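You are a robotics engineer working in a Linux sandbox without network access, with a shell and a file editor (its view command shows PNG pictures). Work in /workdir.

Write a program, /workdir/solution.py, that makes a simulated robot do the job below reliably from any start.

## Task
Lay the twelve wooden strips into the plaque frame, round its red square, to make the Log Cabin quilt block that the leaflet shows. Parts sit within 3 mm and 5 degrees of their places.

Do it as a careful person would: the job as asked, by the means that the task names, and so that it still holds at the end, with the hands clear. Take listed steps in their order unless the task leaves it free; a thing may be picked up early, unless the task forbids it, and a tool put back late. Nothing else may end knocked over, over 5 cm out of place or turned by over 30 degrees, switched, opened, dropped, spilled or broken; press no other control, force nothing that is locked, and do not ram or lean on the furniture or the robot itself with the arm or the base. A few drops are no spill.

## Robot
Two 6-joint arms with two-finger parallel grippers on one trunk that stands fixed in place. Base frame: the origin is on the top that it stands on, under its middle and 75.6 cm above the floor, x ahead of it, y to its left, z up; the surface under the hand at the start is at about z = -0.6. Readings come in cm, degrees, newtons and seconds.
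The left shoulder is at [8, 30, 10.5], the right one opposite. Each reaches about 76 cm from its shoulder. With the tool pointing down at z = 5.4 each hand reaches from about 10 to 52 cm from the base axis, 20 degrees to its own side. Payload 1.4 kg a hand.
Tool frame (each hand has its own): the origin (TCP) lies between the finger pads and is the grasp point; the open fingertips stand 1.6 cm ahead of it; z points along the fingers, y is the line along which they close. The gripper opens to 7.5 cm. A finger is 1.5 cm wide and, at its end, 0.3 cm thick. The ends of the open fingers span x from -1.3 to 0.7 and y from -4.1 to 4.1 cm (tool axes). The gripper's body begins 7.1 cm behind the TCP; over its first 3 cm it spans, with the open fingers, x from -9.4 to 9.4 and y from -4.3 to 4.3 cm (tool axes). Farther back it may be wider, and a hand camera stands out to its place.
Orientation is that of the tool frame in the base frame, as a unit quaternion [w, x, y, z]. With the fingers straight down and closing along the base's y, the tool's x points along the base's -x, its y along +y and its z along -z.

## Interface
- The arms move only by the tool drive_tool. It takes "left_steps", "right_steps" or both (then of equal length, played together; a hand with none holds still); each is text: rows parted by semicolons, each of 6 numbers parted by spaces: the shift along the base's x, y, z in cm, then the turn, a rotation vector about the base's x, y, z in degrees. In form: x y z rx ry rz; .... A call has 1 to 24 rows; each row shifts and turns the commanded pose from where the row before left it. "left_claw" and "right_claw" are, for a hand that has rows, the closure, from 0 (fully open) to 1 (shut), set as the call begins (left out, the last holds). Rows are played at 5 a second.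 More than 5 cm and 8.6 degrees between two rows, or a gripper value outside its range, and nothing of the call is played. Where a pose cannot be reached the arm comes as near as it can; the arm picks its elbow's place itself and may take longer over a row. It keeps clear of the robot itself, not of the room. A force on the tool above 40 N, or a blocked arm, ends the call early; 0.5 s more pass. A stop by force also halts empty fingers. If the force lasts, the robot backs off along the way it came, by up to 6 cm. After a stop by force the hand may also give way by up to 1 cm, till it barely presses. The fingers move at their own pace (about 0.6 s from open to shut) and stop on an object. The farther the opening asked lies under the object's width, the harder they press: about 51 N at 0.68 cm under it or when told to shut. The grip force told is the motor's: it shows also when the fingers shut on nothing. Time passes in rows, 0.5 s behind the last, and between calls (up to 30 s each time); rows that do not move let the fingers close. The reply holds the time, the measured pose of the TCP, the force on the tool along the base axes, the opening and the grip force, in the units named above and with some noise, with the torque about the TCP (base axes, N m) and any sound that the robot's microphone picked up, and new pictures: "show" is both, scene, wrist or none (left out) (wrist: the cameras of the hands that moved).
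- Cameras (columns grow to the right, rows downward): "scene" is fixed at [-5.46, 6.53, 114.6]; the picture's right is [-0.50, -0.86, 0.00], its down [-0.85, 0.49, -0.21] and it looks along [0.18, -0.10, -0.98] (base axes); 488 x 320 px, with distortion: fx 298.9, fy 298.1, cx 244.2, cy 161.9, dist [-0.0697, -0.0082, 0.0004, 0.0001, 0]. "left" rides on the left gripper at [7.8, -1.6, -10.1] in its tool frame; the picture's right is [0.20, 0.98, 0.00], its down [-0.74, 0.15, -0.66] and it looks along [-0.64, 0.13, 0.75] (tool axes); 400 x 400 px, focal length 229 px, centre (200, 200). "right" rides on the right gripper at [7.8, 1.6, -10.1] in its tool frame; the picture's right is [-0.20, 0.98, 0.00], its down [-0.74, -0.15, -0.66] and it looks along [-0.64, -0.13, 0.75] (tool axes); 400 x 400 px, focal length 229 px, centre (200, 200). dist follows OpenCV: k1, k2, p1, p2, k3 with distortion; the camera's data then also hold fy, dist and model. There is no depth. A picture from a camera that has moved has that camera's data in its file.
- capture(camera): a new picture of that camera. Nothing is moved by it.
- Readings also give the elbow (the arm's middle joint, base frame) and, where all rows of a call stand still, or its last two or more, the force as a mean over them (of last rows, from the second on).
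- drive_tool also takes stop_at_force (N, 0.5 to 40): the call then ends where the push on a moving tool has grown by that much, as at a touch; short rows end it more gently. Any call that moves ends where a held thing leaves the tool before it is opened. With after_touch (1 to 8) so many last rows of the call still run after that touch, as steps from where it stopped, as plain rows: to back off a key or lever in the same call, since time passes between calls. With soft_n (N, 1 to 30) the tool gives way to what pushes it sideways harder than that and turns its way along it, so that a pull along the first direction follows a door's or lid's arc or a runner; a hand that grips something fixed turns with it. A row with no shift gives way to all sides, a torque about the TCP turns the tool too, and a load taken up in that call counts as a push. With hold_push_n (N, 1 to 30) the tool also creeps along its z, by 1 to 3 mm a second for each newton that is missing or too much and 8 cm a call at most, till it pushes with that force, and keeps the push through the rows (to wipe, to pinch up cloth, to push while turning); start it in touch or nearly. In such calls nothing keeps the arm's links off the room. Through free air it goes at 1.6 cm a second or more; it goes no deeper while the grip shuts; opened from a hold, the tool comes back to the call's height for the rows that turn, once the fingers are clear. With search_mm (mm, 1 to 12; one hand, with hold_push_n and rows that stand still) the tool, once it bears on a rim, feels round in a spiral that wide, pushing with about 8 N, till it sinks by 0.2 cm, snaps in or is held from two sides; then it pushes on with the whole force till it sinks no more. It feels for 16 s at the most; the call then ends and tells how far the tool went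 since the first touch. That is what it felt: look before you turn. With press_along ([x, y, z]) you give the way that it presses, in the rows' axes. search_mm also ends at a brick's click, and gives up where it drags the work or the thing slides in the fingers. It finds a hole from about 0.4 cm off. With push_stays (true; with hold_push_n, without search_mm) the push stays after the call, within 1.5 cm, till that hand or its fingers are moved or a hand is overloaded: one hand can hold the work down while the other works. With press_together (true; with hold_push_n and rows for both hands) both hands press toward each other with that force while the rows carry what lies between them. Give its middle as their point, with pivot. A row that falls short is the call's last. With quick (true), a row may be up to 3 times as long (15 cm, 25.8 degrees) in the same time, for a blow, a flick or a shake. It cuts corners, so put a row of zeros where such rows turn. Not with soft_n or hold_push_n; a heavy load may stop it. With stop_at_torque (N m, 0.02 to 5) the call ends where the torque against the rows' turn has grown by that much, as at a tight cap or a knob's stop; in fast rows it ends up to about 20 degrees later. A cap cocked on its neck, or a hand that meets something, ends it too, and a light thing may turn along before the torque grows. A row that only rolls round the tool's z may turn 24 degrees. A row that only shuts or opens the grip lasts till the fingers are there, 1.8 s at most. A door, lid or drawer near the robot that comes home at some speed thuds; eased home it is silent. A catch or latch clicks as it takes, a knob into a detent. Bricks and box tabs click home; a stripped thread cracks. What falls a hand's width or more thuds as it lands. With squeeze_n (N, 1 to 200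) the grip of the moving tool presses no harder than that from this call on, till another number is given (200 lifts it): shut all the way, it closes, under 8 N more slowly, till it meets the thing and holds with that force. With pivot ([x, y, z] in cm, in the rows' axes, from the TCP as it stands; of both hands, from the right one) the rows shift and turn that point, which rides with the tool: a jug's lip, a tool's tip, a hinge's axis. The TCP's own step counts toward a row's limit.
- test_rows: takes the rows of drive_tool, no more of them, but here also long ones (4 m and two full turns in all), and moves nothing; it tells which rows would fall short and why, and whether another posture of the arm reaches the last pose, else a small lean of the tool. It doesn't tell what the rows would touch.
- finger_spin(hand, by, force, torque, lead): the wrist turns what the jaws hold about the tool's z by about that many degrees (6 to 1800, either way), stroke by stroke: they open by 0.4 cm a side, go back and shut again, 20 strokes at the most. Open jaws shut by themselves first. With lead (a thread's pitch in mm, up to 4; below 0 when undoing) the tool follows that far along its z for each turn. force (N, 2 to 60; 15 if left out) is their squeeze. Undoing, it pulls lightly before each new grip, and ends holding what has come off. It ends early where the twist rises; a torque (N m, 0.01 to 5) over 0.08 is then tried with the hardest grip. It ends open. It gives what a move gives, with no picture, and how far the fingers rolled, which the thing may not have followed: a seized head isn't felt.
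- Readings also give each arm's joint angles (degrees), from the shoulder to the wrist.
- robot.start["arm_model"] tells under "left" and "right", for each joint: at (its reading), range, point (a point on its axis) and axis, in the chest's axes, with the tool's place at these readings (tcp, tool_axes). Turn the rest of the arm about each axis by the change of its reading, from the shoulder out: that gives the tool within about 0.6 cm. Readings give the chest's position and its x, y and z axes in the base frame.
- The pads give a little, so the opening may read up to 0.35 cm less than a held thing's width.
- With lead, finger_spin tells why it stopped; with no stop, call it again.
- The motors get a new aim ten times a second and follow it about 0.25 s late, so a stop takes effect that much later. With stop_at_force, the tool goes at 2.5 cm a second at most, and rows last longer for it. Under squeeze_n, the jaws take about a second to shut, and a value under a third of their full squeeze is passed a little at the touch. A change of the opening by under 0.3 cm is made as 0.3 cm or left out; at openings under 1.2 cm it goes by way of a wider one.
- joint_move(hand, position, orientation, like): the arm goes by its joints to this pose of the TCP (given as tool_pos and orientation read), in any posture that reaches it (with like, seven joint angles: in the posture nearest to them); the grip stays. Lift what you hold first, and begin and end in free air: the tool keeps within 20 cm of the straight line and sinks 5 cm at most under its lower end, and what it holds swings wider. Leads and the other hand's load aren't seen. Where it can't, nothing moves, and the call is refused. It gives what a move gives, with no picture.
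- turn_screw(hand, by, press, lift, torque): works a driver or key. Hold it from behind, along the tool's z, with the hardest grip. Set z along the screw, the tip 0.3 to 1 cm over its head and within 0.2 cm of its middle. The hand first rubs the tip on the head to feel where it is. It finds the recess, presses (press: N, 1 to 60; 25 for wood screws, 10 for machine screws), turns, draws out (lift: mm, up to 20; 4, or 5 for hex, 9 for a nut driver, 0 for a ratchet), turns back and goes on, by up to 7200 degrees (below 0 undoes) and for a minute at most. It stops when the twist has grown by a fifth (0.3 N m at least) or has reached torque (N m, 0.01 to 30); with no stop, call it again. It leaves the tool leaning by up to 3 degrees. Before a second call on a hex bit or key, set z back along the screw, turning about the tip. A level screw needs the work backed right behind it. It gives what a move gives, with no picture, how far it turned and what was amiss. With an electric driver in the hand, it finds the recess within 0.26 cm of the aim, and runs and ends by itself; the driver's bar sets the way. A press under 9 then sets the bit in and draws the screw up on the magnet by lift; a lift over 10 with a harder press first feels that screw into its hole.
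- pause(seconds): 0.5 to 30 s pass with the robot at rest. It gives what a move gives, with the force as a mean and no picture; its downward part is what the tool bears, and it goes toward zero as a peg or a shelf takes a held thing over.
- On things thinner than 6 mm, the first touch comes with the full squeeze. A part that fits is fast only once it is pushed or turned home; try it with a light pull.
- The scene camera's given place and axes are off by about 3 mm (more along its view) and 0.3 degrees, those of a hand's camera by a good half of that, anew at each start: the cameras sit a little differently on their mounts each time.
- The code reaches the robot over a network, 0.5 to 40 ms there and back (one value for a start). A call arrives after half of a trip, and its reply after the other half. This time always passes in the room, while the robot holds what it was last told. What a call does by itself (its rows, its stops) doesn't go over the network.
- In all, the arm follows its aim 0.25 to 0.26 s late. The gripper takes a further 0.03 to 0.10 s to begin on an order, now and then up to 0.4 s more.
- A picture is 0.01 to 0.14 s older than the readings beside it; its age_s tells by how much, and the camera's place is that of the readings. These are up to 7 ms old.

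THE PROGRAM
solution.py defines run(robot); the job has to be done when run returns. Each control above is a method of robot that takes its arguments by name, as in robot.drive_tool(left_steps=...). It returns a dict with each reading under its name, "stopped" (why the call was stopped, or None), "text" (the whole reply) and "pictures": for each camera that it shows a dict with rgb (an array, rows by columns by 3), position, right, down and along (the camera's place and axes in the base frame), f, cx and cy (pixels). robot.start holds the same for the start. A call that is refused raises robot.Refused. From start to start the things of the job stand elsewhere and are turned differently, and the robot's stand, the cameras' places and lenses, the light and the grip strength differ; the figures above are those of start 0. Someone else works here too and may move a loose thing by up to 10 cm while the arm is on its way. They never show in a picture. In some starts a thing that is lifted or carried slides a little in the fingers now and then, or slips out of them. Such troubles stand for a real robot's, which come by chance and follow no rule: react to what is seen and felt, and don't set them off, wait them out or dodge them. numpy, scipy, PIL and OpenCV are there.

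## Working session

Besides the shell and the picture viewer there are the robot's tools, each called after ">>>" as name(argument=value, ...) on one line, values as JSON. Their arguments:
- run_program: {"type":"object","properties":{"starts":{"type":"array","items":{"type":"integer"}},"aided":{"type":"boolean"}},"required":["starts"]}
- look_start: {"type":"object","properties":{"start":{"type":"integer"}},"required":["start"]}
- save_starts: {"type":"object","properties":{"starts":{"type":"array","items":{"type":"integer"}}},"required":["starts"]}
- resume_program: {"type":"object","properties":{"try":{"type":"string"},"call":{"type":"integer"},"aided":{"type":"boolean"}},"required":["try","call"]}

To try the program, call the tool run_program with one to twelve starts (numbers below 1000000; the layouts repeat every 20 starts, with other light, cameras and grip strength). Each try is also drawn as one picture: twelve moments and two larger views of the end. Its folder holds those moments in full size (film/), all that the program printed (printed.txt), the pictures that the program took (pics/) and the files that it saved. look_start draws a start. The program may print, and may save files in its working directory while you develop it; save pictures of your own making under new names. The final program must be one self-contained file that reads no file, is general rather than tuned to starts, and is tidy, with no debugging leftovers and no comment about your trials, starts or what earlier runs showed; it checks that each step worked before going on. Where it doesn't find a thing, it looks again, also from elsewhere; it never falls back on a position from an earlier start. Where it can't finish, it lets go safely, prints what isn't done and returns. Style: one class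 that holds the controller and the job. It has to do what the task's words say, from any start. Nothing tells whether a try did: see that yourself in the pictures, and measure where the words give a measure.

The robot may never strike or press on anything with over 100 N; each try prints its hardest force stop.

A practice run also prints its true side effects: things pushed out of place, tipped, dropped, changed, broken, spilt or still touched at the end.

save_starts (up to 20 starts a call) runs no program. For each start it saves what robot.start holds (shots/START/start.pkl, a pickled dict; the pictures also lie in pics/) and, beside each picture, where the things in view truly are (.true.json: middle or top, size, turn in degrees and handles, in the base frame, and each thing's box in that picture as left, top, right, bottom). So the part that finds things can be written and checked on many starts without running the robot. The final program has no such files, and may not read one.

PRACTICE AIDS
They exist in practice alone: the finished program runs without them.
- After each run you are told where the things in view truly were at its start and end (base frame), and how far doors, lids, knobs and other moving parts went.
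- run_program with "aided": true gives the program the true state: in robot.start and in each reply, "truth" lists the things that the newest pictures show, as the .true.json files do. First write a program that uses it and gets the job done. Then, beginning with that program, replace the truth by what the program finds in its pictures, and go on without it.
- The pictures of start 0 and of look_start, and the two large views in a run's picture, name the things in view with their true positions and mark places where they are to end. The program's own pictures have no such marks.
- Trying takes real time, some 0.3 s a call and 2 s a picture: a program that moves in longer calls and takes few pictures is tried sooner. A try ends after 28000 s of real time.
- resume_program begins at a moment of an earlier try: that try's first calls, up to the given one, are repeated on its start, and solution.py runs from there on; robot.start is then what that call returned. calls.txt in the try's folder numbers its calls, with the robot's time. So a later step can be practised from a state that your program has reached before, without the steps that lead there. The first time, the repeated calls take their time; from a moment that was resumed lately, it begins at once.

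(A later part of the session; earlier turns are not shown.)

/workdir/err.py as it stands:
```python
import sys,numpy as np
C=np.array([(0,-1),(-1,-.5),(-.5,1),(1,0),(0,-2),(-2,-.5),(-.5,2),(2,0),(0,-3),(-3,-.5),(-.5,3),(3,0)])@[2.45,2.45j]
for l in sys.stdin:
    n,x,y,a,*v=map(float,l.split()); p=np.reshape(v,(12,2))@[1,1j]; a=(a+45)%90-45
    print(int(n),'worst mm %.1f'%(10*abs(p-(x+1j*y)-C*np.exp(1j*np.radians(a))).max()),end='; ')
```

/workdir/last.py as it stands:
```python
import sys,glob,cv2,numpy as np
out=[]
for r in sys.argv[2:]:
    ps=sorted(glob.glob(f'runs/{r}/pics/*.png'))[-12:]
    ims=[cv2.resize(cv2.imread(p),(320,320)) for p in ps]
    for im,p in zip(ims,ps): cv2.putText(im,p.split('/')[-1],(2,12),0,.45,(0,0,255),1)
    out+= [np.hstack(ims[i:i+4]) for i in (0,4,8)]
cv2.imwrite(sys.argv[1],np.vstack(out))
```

>>> run_program(starts=[39076,117457,268838,354119,490260,583641,699022,813403])

```text
start 39076: the program ran to its end; ended at 805 s after 613 calls; force stops 0; side effects: none; picture: runs/028_start39076/film.png
truly, at the start (base frame, cm): plaque frame middle [34.0, -11.0, 1.5], turned 19.0 degrees; short cream strip middle [26.2, 5.2, 1.5], turned 170.0 degrees; long cream strip middle [32.2, -37.5, 1.5], turned -44.0 degrees; short teal strip middle [22.8, 20.7, 1.5], turned -10.0 degrees; long teal strip middle [23.8, -45.0, 1.3], turned -148.0 degrees; short yellow strip middle [46.5, -26.9, 1.5], turned 5.0 degrees; long yellow strip middle [41.6, 13.9, 1.5], turned 5.0 degrees; short blue strip middle [29.5, -28.4, 1.5], turned 5.0 degrees; long blue strip middle [42.2, -32.9, 1.5], turned 169.0 degrees; short orange strip middle [27.0, 12.5, 1.5], turned 5.0 degrees; long orange strip middle [43.9, -39.1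, 1.5], turned 5.0 degrees; short purple strip middle [39.7, 7.7, 1.5], turned 5.0 degrees; long purple strip middle [37.4, 19.5, 1.5], turned 5.0 degrees; doll quilt middle [41.5, 36.9, 2.0], its own corners [[38.5, 40.2, 0.0], [33.2, 26.5, 1.2], [48.2, 28.6, 0.0], [42.1, 45.8, 0.4]], 28% lying open; second strip board middle [37.9, -33.7, 0.3], turned -85.0 degrees; first strip board middle [33.7, 13.1, 0.3], turned -85.0 degrees
truly, at the end (base frame, cm): plaque frame middle [34.0, -11.0, 1.5], turned 19.0 degrees; short cream strip middle [34.8, -13.3, 2.3], turned 109.0 degrees; long cream strip middle [32.1, -13.0, 2.3], turned 109.0 degrees; short teal strip middle [32.1, -9.1, 2.3], turned -161.0 degrees; long teal strip middle [36.3, -10.3, 2.3], turned -71.0 degrees; short yellow strip middle [35.6, -15.7, 2.3], turned 19.0 degrees; long yellow strip middle [29.8, -13.8, 2.3], turned -72.0 degrees; short blue strip middle [31.3, -6.9, 2.3], turned 19.0 degrees; long blue strip middle [38.6, -9.5, 2.3], turned -71.0 degrees; short orange strip middle [36.4, -18.0, 2.3], turned 19.0 degrees; long orange strip middle [27.4, -14.6, 2.3], turned 109.0 degrees; short purple strip middle [30.4, -4.5, 2.3], turned 19.0 degrees; long purple strip middle [40.9, -8.7, 2.3], turned -71.0 degrees; second strip board middle [37.9, -33.7, 0.3], turned -85.0 degrees; doll quilt middle [41.5, 36.9, 2.0], its own corners [[38.5, 40.2, 0.0], [33.2, 26.5, 1.2], [48.2, 28.6, 0.0], [42.1, 45.8, 0.4]], 28% lying open; first strip board middle [33.7, 13.1, 0.3], turned -85.0 degrees
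All twelve strips are in their places.

start 117457: the program ran to its end; ended at 774 s after 612 calls; force stops 0; side effects: none; picture: runs/028_start117457/film.png
truly, at the start (base frame, cm): plaque frame middle [29.5, -14.9, 1.5], turned 170.0 degrees; short cream strip middle [26.1, 0.5, 1.5], turned -64.0 degrees; long cream strip middle [33.1, -48.2, 1.1], turned -180.0 degrees; short teal strip middle [11.5, 13.0, 0.7], turned 116.0 degrees; long teal strip middle [24.0, -41.3, 1.5], turned 31.0 degrees; short yellow strip middle [44.4, -32.0, 1.5], turned 0.0 degrees; long yellow strip middle [43.1, 9.0, 1.5], turned 0.0 degrees; short blue strip middle [27.3, -32.1, 1.5], turned 0.0 degrees; long blue strip middle [41.9, -38.1, 1.5], turned 0.0 degrees; short orange strip middle [28.5, 8.9, 1.5], turned 0.0 degrees; long orange strip middle [40.7, -44.1, 1.5], turned 0.0 degrees; short purple strip middle [40.6, 2.9, 1.5], turned 0.0 degrees; long purple strip middle [39.4, 14.9, 1.5], turned 0.0 degrees; doll quilt middle [45.0, 31.9, 1.9], its own corners [[42.3, 35.5, -0.1], [35.9, 22.2, 1.1], [51.0, 23.0, -0.1], [46.4, 40.8, 0.3]], 28% lying open; second strip board middle [35.2, -38.1, 0.2], turned -90.0 degrees; first strip board middle [35.2, 8.9, 0.2], turned -90.0 degrees
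truly, at the end (base frame, cm): plaque frame middle [29.5, -14.9, 1.5], turned 170.0 degrees; short cream strip middle [29.1, -17.2, 2.3], turned 170.0 degrees; long cream strip middle [26.9, -15.6, 2.3], turned -100.0 degrees; short teal strip middle [28.8, -12.3, 2.3], turned -10.0 degrees; long teal strip middle [31.9, -15.3, 2.3], turned 80.0 degrees; short yellow strip middle [28.6, -19.7, 2.3], turned -10.0 degrees; long yellow strip middle [24.5, -15.2, 2.3], turned -101.0 degrees; short blue strip middle [29.2, -9.9, 2.3], turned -10.0 degrees; long blue strip middle [34.3, -15.8, 2.3], turned 80.0 degrees; short orange strip middle [28.2, -22.1, 2.3], turned -10.0 degrees; long orange strip middle [22.1, -14.8, 2.3], turned 80.0 degrees; short purple strip middle [29.5, -7.5, 2.3], turned -10.0 degrees; long purple strip middle [36.8, -16.1, 2.3], turned -100.0 degrees; second strip board middle [35.2, -38.1, 0.2], turned -90.0 degrees; doll quilt middle [45.0, 31.9, 1.9], its own corners [[42.3, 35.5, -0.1], [35.9, 22.2, 1.1], [51.0, 23.0, -0.1], [46.4, 40.8, 0.3]], 28% lying open; first strip board middle [35.2, 8.9, 0.2], turned -90.0 degrees
The long yellow strip has slid down in the fingers; putting it back.
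The long orange strip has slipped out of the fingers; looking for it.
All twelve strips are in their places.

start 268838: the program ran to its end; ended at 754 s after 591 calls; force stops 0; side effects: none; picture: runs/028_start268838/film.png
truly, at the start (base frame, cm): plaque frame middle [31.5, -15.4, 0.9], turned -84.0 degrees; short cream strip middle [26.3, 2.9, 0.9], turned 98.0 degrees; long cream strip middle [24.3, -37.8, 0.9], turned -3.0 degrees; short teal strip middle [14.2, 20.7, 0.1], turned -127.0 degrees; long teal strip middle [25.0, -47.5, 0.8], turned -41.0 degrees; short yellow strip middle [44.1, -32.7, 0.9], turned -3.0 degrees; long yellow strip middle [44.8, 8.3, 0.9], turned -3.0 degrees; short blue strip middle [27.1, -32.0, 0.9], turned -3.0 degrees; long blue strip middle [37.9, -39.7, 0.9], turned -177.0 degrees; short orange strip middle [31.3, 4.8, 0.9], turned 77.0 degrees; long orange strip middle [39.9, -44.6, 0.9], turned -3.0 degrees; short purple strip middle [42.1, 2.4, 0.9], turned -3.0 degrees; long purple strip middle [41.4, 14.4, 0.9], turned -3.0 degrees; doll quilt middle [47.8, 31.1, 1.3], its own corners [[45.3, 34.8, -0.7], [38.2, 21.9, 0.5], [53.4, 21.9, -0.7], [49.6, 39.9, -0.2]], 28% lying open; second strip board middle [34.7, -38.3, -0.4], turned -93.0 degrees; first strip board middle [36.9, 8.6, -0.4], turned -93.0 degrees
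truly, at the end (base frame, cm): plaque frame middle [31.5, -15.4, 0.9], turned -84.0 degrees; short cream strip middle [31.7, -17.8, 1.7], turned 96.0 degrees; long cream strip middle [29.2, -16.9, 1.7], turned 96.0 degrees; short teal strip middle [30.1, -13.1, 1.7], turned 6.0 degrees; long teal strip middle [33.9, -15.2, 1.7], turned 96.0 degrees; short yellow strip middle [32.0, -20.3, 1.7], turned 6.0 degrees; long yellow strip middle [26.8, -17.2, 1.7], turned -85.0 degrees; short blue strip middle [29.8, -10.7, 1.7], turned 6.0 degrees; long blue strip middle [36.3, -15.0, 1.7], turned -84.0 degrees; short orange strip middle [32.2, -22.8, 1.7], turned 6.0 degrees; long orange strip middle [24.3, -17.4, 1.7], turned 96.0 degrees; short purple strip middle [29.5, -8.3, 1.7], turned 5.0 degrees; long purple strip middle [38.8, -14.7, 1.7], turned -84.0 degrees; second strip board middle [34.7, -38.3, -0.4], turned -93.0 degrees; doll quilt middle [47.8, 31.1, 1.3], its own corners [[45.3, 34.8, -0.7], [38.2, 21.9, 0.5], [53.4, 21.9, -0.7], [49.6, 39.9, -0.2]], 28% lying open; first strip board middle [36.9, 8.6, -0.4], turned -93.0 degrees
All twelve strips are in their places.

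start 354119: the program ran to its end; ended at 737 s after 577 calls; force stops 0; side effects: none; picture: runs/028_start354119/film.png
truly, at the start (base frame, cm): plaque frame middle [32.9, -17.8, 1.0], turned -86.0 degrees; long cream strip middle [32.3, -43.3, 1.0], turned 175.0 degrees; short teal strip middle [17.7, 12.7, 0.6], turned -81.0 degrees; long teal strip middle [11.3, -46.0, 0.2], turned 101.0 degrees; short yellow strip middle [44.4, -35.1, 1.0], turned 4.0 degrees; long yellow strip middle [40.1, 4.9, 1.0], turned -2.0 degrees; short blue strip middle [26.1, -34.6, 1.0], turned -9.0 degrees; long blue strip middle [42.4, -41.2, 1.0], turned 4.0 degrees; short orange strip middle [25.5, 5.3, 1.0], turned -2.0 degrees; long orange strip middle [42.7, -50.8, 0.9], turned 152.0 degrees; short purple strip middle [37.5, -1.0, 1.0], turned -2.0 degrees; long purple strip middle [36.6, 11.0, 1.0], turned -2.0 degrees; doll quilt middle [40.6, 28.8, 1.4], its own corners [[37.6, 32.2, -0.6], [32.2, 18.5, 0.6], [47.2, 20.3, -0.6], [41.4, 37.7, -0.2]], 28% lying open; second strip board middle [35.7, -41.7, -0.3], turned -86.0 degrees; log cabin leaflet middle [59.4, -16.4, 12.6], turned -86.0 degrees; first strip board middle [32.2, 5.2, -0.3], turned -92.0 degrees
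truly, at the end (base frame, cm): plaque frame middle [26.6, -16.8, 1.0], turned -85.0 degrees; long cream strip middle [24.3, -18.1, 1.8], turned -86.0 degrees; short teal strip middle [25.2, -14.4, 1.8], turned -176.0 degrees; long teal strip middle [29.0, -16.6, 1.8], turned -86.0 degrees; short yellow strip middle [27.0, -21.6, 1.8], turned 4.0 degrees; long yellow strip middle [21.9, -18.4, 1.8], turned 94.0 degrees; long blue strip middle [31.4, -16.5, 1.8], turned 95.0 degrees; short orange strip middle [27.1, -24.1, 1.8], turned 5.0 degrees; long orange strip middle [19.4, -18.6, 1.8], turned -86.0 degrees; short purple strip middle [24.7, -9.6, 1.8], turned 4.0 degrees; long purple strip middle [33.8, -16.2, 1.8], turned 95.0 degrees; second strip board middle [35.7, -41.7, -0.3], turned -86.0 degrees; doll quilt middle [40.6, 28.8, 1.4], its own corners [[37.6, 32.2, -0.6], [32.2, 18.5, 0.6], [47.2, 20.3, -0.6], [41.4, 37.7, -0.2]], 28% lying open; first strip board middle [32.2, 5.2, -0.3], turned -92.0 degrees; log cabin leaflet middle [59.4, -16.4, 12.6], turned -86.0 degrees
The long blue strip has slipped out of the fingers; looking for it.
All twelve strips are in their places.

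start 490260: the program ran to its end; ended at 740 s after 554 calls; force stops 0; side effects: none; picture: runs/028_start490260/film.png
truly, at the start (base frame, cm): plaque frame middle [23.7, -18.2, 1.2], turned -94.0 degrees; short cream strip middle [21.9, 9.0, 1.2], turned -21.0 degrees; long cream strip middle [17.4, -43.2, 1.2], turned -126.0 degrees; short teal strip middle [2.5, 9.8, 0.4], turned 32.0 degrees; long teal strip middle [-2.3, -49.2, 0.4], turned 83.0 degrees; short yellow strip middle [34.8, -33.9, 0.9], turned -171.0 degrees; long yellow strip middle [36.7, 2.7, 1.2], turned -6.0 degrees; short blue strip middle [16.9, -36.5, 1.2], turned -6.0 degrees; long blue strip middle [30.8, -43.9, 1.2], turned -6.0 degrees; short orange strip middle [22.2, 4.2, 1.2], turned -6.0 degrees; long orange strip middle [30.2, -51.7, 1.2], turned 0.0 degrees; short purple strip middle [33.7, -3.0, 1.2], turned -6.0 degrees; long purple strip middle [33.7, 9.1, 1.2], turned -6.0 degrees; doll quilt middle [40.9, 25.3, 1.7], its own corners [[38.6, 29.2, -0.3], [30.9, 16.7, 0.9], [46.0, 15.9, -0.3], [43.3, 34.0, 0.1]], 28% lying open; second strip board middle [24.2, -43.3, 0.0], turned -96.0 degrees; first strip board middle [28.8, 3.5, 0.0], turned -96.0 degrees
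truly, at the end (base frame, cm): plaque frame middle [23.7, -18.2, 1.2], turned -94.0 degrees; short cream strip middle [23.5, -20.6, 2.0], turned -4.0 degrees; long cream strip middle [21.2, -19.2, 2.0], turned -94.0 degrees; short teal strip middle [22.6, -15.7, 2.0], turned -4.0 degrees; long teal strip middle [26.1, -18.4, 2.0], turned -94.0 degrees; short yellow strip middle [23.3, -23.1, 2.0], turned 176.0 degrees; long yellow strip middle [18.7, -19.1, 2.0], turned 85.0 degrees; short blue strip middle [22.8, -13.3, 2.0], turned -4.0 degrees; long blue strip middle [28.5, -18.6, 2.0], turned 86.0 degrees; short orange strip middle [23.0, -25.5, 2.0], turned 176.0 degrees; long orange strip middle [16.2, -18.9, 2.0], turned 86.0 degrees; short purple strip middle [23.0, -10.8, 2.0], turned -5.0 degrees; long purple strip middle [31.0, -18.8, 2.0], turned -95.0 degrees; second strip board middle [24.2, -43.3, 0.0], turned -96.0 degrees; doll quilt middle [40.9, 25.3, 1.7], its own corners [[38.6, 29.2, -0.3], [30.9, 16.7, 0.9], [46.0, 15.9, -0.3], [43.3, 34.0, 0.1]], 28% lying open; log cabin leaflet middle [52.2, -20.8, 12.9], turned -94.0 degrees
All twelve strips are in their places.

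start 583641: the program ran to its end; ended at 817 s after 631 calls; force stops 0; side effects: none; picture: runs/028_start583641/film.png
truly, at the start (base frame, cm): plaque frame middle [24.2, -11.9, 0.8], turned -9.0 degrees; short cream strip middle [23.6, 4.2, 0.8], turned -4.0 degrees; short teal strip middle [12.7, 17.0, 0.0], turned 116.0 degrees; long teal strip middle [10.2, -42.5, 0.0], turned 38.0 degrees; short yellow strip middle [41.6, -32.3, 0.8], turned -4.0 degrees; long yellow strip middle [43.5, 8.7, 0.8], turned -4.0 degrees; short blue strip middle [18.7, -31.6, 0.8], turned 0.0 degrees; long blue strip middle [38.7, -38.1, 0.8], turned -4.0 degrees; short orange strip middle [28.9, 9.8, 0.8], turned -4.0 degrees; long orange strip middle [37.1, -43.9, 0.8], turned -4.0 degrees; short purple strip middle [33.9, 3.0, 0.8], turned 172.0 degrees; long purple strip middle [40.3, 15.0, 0.8], turned -4.0 degrees; doll quilt middle [47.2, 31.4, 1.2], its own corners [[44.8, 35.2, -0.8], [37.4, 22.5, 0.5], [52.5, 22.1, -0.7], [49.3, 40.2, -0.3]], 28% lying open; second strip board middle [32.1, -37.5, -0.4], turned -94.0 degrees; log cabin leaflet middle [59.5, -16.2, 12.4], turned -93.0 degrees; first strip board middle [35.6, 9.3, -0.4], turned -94.0 degrees
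truly, at the end (base frame, cm): plaque frame middle [24.3, -11.9, 0.8], turned -9.0 degrees; short cream strip middle [23.9, -14.3, 1.6], turned -99.0 degrees; long cream strip middle [21.7, -12.7, 1.6], turned 81.0 degrees; short teal strip middle [23.5, -9.3, 1.6], turned -9.0 degrees; long teal strip middle [26.7, -12.3, 1.6], turned -99.0 degrees; short yellow strip middle [23.5, -16.7, 1.6], turned -9.0 degrees; long yellow strip middle [19.3, -12.4, 1.6], turned -99.0 degrees; short blue strip middle [23.8, -6.9, 1.6], turned -9.0 degrees; long blue strip middle [29.1, -12.8, 1.6], turned 81.0 degrees; short orange strip middle [23.1, -19.2, 1.6], turned 171.0 degrees; long orange strip middle [16.9, -12.0, 1.6], turned 81.0 degrees; short purple strip middle [24.2, -4.5, 1.6], turned 170.0 degrees; long purple strip middle [31.5, -13.1, 1.6], turned -99.0 degrees; second strip board middle [32.1, -37.5, -0.4], turned -94.0 degrees; doll quilt middle [47.2, 31.4, 1.2], its own corners [[44.8, 35.2, -0.8], [37.4, 22.5, 0.5], [52.5, 22.1, -0.7], [49.3, 40.2, -0.3]], 28% lying open; first strip board middle [35.6, 9.3, -0.4], turned -94.0 degrees
The long yellow strip has slid down in the fingers; putting it back.
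The short blue strip has slipped out of the fingers; looking for it.
All twelve strips are in their places.

start 699022: the program ran to its end; ended at 646 s after 513 calls; force stops 0; side effects: none; picture: runs/028_start699022/film.png
truly, at the start (base frame, cm): plaque frame middle [34.0, -15.3, 1.3], turned -84.0 degrees; short cream strip middle [29.5, 2.3, 1.3], turned -135.0 degrees; long cream strip middle [27.8, -41.8, 1.3], turned 119.0 degrees; short teal strip middle [14.1, 18.9, 0.5], turned 104.0 degrees; long teal strip middle [26.8, -49.1, 1.0], turned 126.0 degrees; short yellow strip middle [47.3, -32.5, 1.3], turned 13.0 degrees; long yellow strip middle [41.9, 8.1, 1.3], turned 7.0 degrees; short blue strip middle [35.4, -30.4, 0.8], turned -163.0 degrees; long blue strip middle [46.2, -38.9, 1.3], turned 13.0 degrees; short orange strip middle [27.4, 6.3, 1.3], turned 7.0 degrees; long orange strip middle [43.7, -50.5, 1.0], turned 46.0 degrees; short purple strip middle [40.2, 1.8, 1.3], turned 7.0 degrees; long purple strip middle [40.7, 12.9, 1.3], turned -180.0 degrees; doll quilt middle [41.0, 31.1, 1.7], its own corners [[37.9, 34.3, -0.3], [33.2, 20.4, 0.9], [48.1, 23.0, -0.3], [41.4, 40.1, 0.1]], 28% lying open; second strip board middle [39.6, -40.3, 0.0], turned -77.0 degrees; first strip board middle [34.0, 7.1, 0.0], turned -83.0 degrees
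truly, at the end (base frame, cm): plaque frame middle [34.0, -15.3, 1.3], turned -84.0 degrees; short cream strip middle [34.2, -17.7, 2.1], turned 96.0 degrees; long cream strip middle [31.7, -16.8, 2.1], turned -84.0 degrees; short teal strip middle [32.5, -13.0, 2.1], turned 6.0 degrees; long teal strip middle [36.4, -15.1, 2.1], turned -84.0 degrees; short yellow strip middle [34.5, -20.2, 2.1], turned 6.0 degrees; long yellow strip middle [29.3, -17.1, 2.1], turned 96.0 degrees; short blue strip middle [32.2, -10.6, 2.1], turned -174.0 degrees; long blue strip middle [38.8, -14.9, 2.1], turned 96.0 degrees; short orange strip middle [34.7, -22.6, 2.1], turned 6.0 degrees; long orange strip middle [26.8, -17.3, 2.1], turned 96.0 degrees; short purple strip middle [31.9, -8.2, 2.1], turned 6.0 degrees; long purple strip middle [41.2, -14.5, 2.1], turned 96.0 degrees; second strip board middle [39.6, -40.3, 0.0], turned -77.0 degrees; doll quilt middle [41.0, 31.1, 1.7], its own corners [[37.9, 34.3, -0.3], [33.2, 20.4, 0.9], [48.1, 23.0, -0.3], [41.4, 40.1, 0.1]], 28% lying open; first strip board middle [34.0, 7.1, 0.0], turned -83.0 degrees
All twelve strips are in their places.

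start 813403: the program ran to its end; ended at 726 s after 561 calls; force stops 0; side effects: none; picture: runs/028_start813403/film.png
truly, at the start (base frame, cm): plaque frame middle [27.0, -16.0, 1.1], turned 179.0 degrees; short cream strip middle [22.6, -0.8, 1.1], turned -102.0 degrees; short teal strip middle [20.3, 17.7, 0.7], turned 168.0 degrees; long teal strip middle [17.8, -47.4, 1.1], turned 11.0 degrees; short yellow strip middle [38.7, -36.4, 1.1], turned -6.0 degrees; long yellow strip middle [40.7, 5.2, 1.1], turned -5.0 degrees; short blue strip middle [27.6, -34.0, 1.1], turned 133.0 degrees; long blue strip middle [35.6, -42.1, 1.1], turned -6.0 degrees; short orange strip middle [20.7, 7.1, 1.1], turned 169.0 degrees; long orange strip middle [33.8, -47.9, 1.1], turned -6.0 degrees; short purple strip middle [37.7, -0.5, 1.1], turned -5.0 degrees; long purple strip middle [37.6, 11.5, 1.1], turned -5.0 degrees; doll quilt middle [44.8, 27.9, 1.6], its own corners [[42.4, 31.7, -0.4], [34.8, 19.1, 0.8], [49.9, 18.5, -0.4], [47.0, 36.6, 0.0]], 28% lying open; log cabin leaflet middle [56.0, -19.8, 12.7], turned -95.0 degrees; second strip board middle [29.0, -41.3, -0.1], turned -96.0 degrees; first strip board middle [32.8, 6.0, -0.1], turned -95.0 degrees
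truly, at the end (base frame, cm): plaque frame middle [27.0, -16.0, 1.1], turned 179.0 degrees; short cream strip middle [27.0, -18.4, 1.9], turned 89.0 degrees; long cream strip middle [24.6, -17.2, 1.9], turned 89.0 degrees; short teal strip middle [25.9, -13.6, 1.9], turned -1.0 degrees; long teal strip middle [29.5, -16.1, 1.9], turned 89.0 degrees; short yellow strip middle [26.9, -20.9, 1.9], turned -1.0 degrees; long yellow strip middle [22.2, -17.2, 1.9], turned 89.0 degrees; short blue strip middle [25.9, -11.2, 1.9], turned 179.0 degrees; long blue strip middle [31.9, -16.2, 1.9], turned 89.0 degrees; short orange strip middle [26.8, -23.4, 1.9], turned -1.0 degrees; long orange strip middle [19.6, -17.2, 1.9], turned 89.0 degrees; short purple strip middle [25.9, -8.8, 1.9], turned -1.0 degrees; long purple strip middle [34.3, -16.2, 1.9], turned 89.0 degrees; second strip board middle [29.0, -41.3, -0.1], turned -96.0 degrees; doll quilt middle [44.8, 27.9, 1.6], its own corners [[42.4, 31.7, -0.4], [34.8, 19.1, 0.8], [49.9, 18.5, -0.4], [47.0, 36.6, 0.0]], 28% lying open; log cabin leaflet middle [56.0, -19.8, 12.7], turned -95.0 degrees
All twelve strips are in their places.
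```

```bash
cd /workdir; python3 err.py <<'E'
39076 34.0 -11.0 19 34.8 -13.3 32.1 -13.0 32.1 -9.1 36.3 -10.3 35.6 -15.7 29.8 -13.8 31.3 -6.9 38.6 -9.5 36.4 -18.0 27.4 -14.6 30.4 -4.5 40.9 -8.7
117457 29.5 -14.9 170 29.1 -17.2 26.9 -15.6 28.8 -12.3 31.9 -15.3 28.6 -19.7 24.5 -15.2 29.2 -9.9 34.3 -15.8 28.2 -22.1 22.1 -14.8 29.5 -7.5 36.8 -16.1
268838 31.5 -15.4 -84 31.7 -17.8 29.2 -16.9 30.1 -13.1 33.9 -15.2 32.0 -20.3 26.8 -17.2 29.8 -10.7 36.3 -15.0 32.2 -22.8 24.3 -17.4 29.5 -8.3 38.8 -14.7
490260 23.7 -18.2 -94 23.5 -20.6 21.2 -19.2 22.6 -15.7 26.1 -18.4 23.3 -23.1 18.7 -19.1 22.8 -13.3 28.5 -18.6 23.0 -25.5 16.2 -18.9 23.0 -10.8 31.0 -18.8
583641 24.3 -11.9 -9 23.9 -14.3 21.7 -12.7 23.5 -9.3 26.7 -12.3 23.5 -16.7 19.3 -12.4 23.8 -6.9 29.1 -12.8 23.1 -19.2 16.9 -12.0 24.2 -4.5 31.5 -13.1
699022 34.0 -15.3 -84 34.2 -17.7 31.7 -16.8 32.5 -13.0 36.4 -15.1 34.5 -20.2 29.3 -17.1 32.2 -10.6 38.8 -14.9 34.7 -22.6 26.8 -17.3 31.9 -8.2 41.2 -14.5
813403 27.0 -16.0 179 27.0 -18.4 24.6 -17.2 25.9 -13.6 29.5 -16.1 26.9 -20.9 22.2 -17.2 25.9 -11.2 31.9 -16.2 26.8 -23.4 19.6 -17.2 25.9 -8.8 34.3 -16.2
E
sed -i 's/10\*abs(p-(x+1j\*y)-C\*np.exp(1j\*np.radians(a))).max()/10*np.nanmax(abs(p-(x+1j*y)-C*np.exp(1j*np.radians(a))))/' err.py
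echo "354119 26.6 -16.8 -85 nan nan 24.3 -18.1 25.2 -14.4 29.0 -16.6 27.0 -21.6 21.9 -18.4 nan nan 31.4 -16.5 27.1 -24.1 19.4 -18.6 24.7 -9.6 33.8 -16.2" | python3 err.py
python3 last.py v/l354.png 028_start354119; cmp solution.py runs/028_start354119/solution.py && echo same
```

```text
39076 worst mm 1.4; 117457 worst mm 1.2; 268838 worst mm 1.3; 490260 worst mm 1.9; 583641 worst mm 1.4; 699022 worst mm 1.4; 813403 worst mm 1.7; 354119 worst mm 1.5; same
```

View /workdir/v/l354.png

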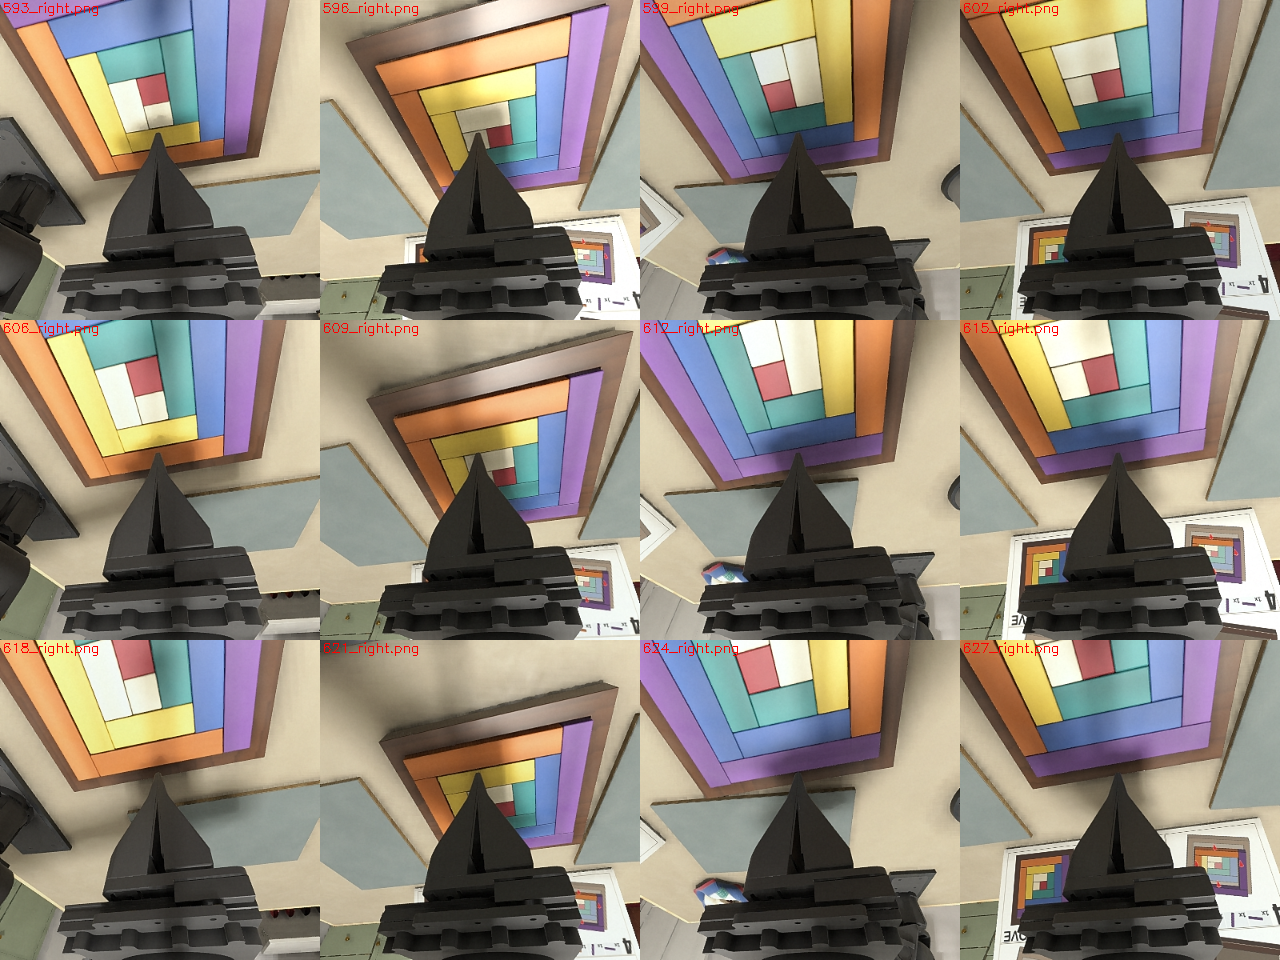

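View /workdir/runs/028_start354119/film.png

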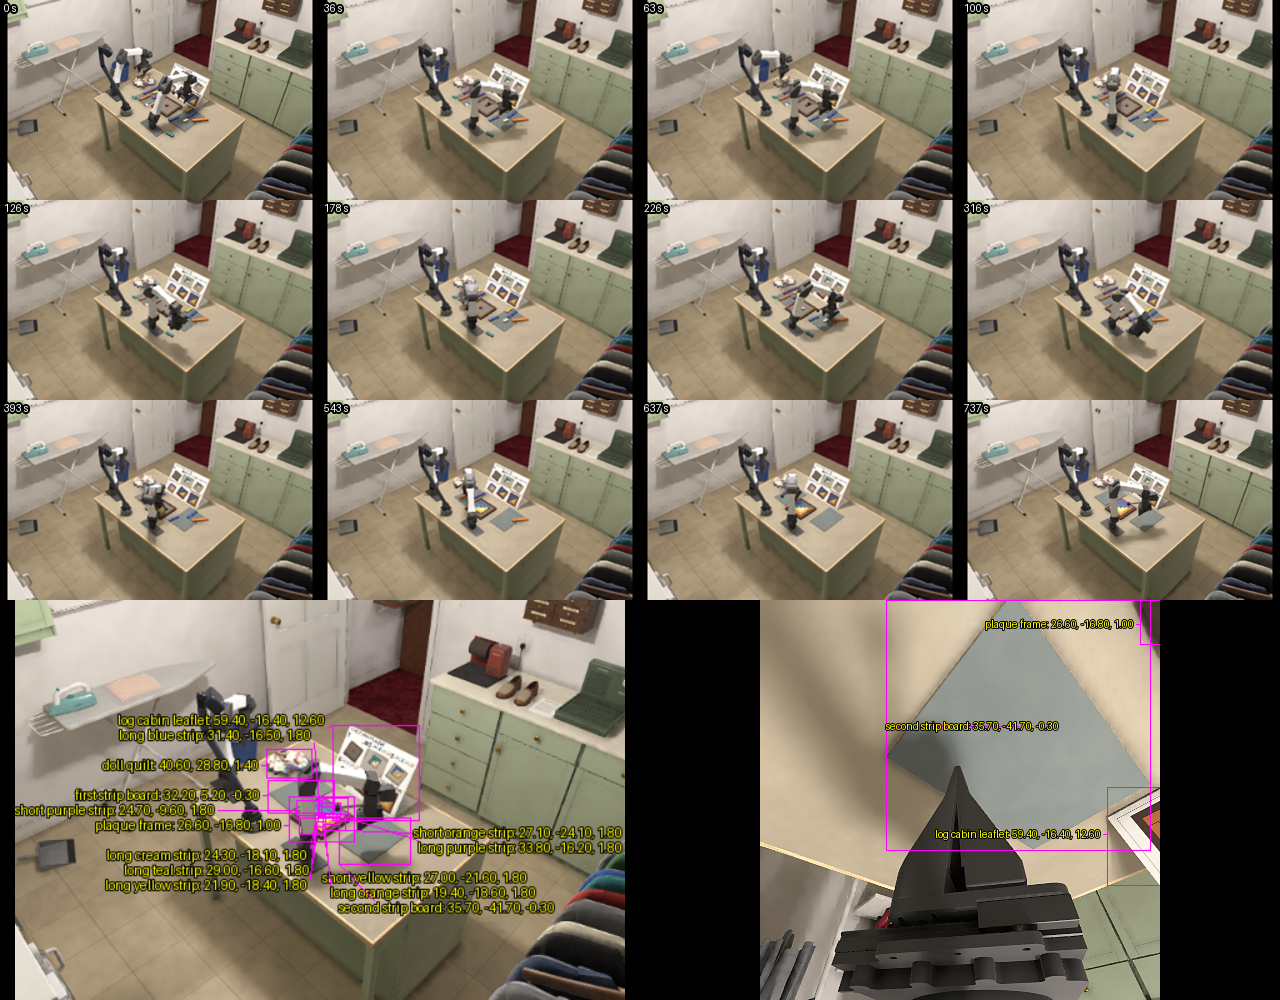

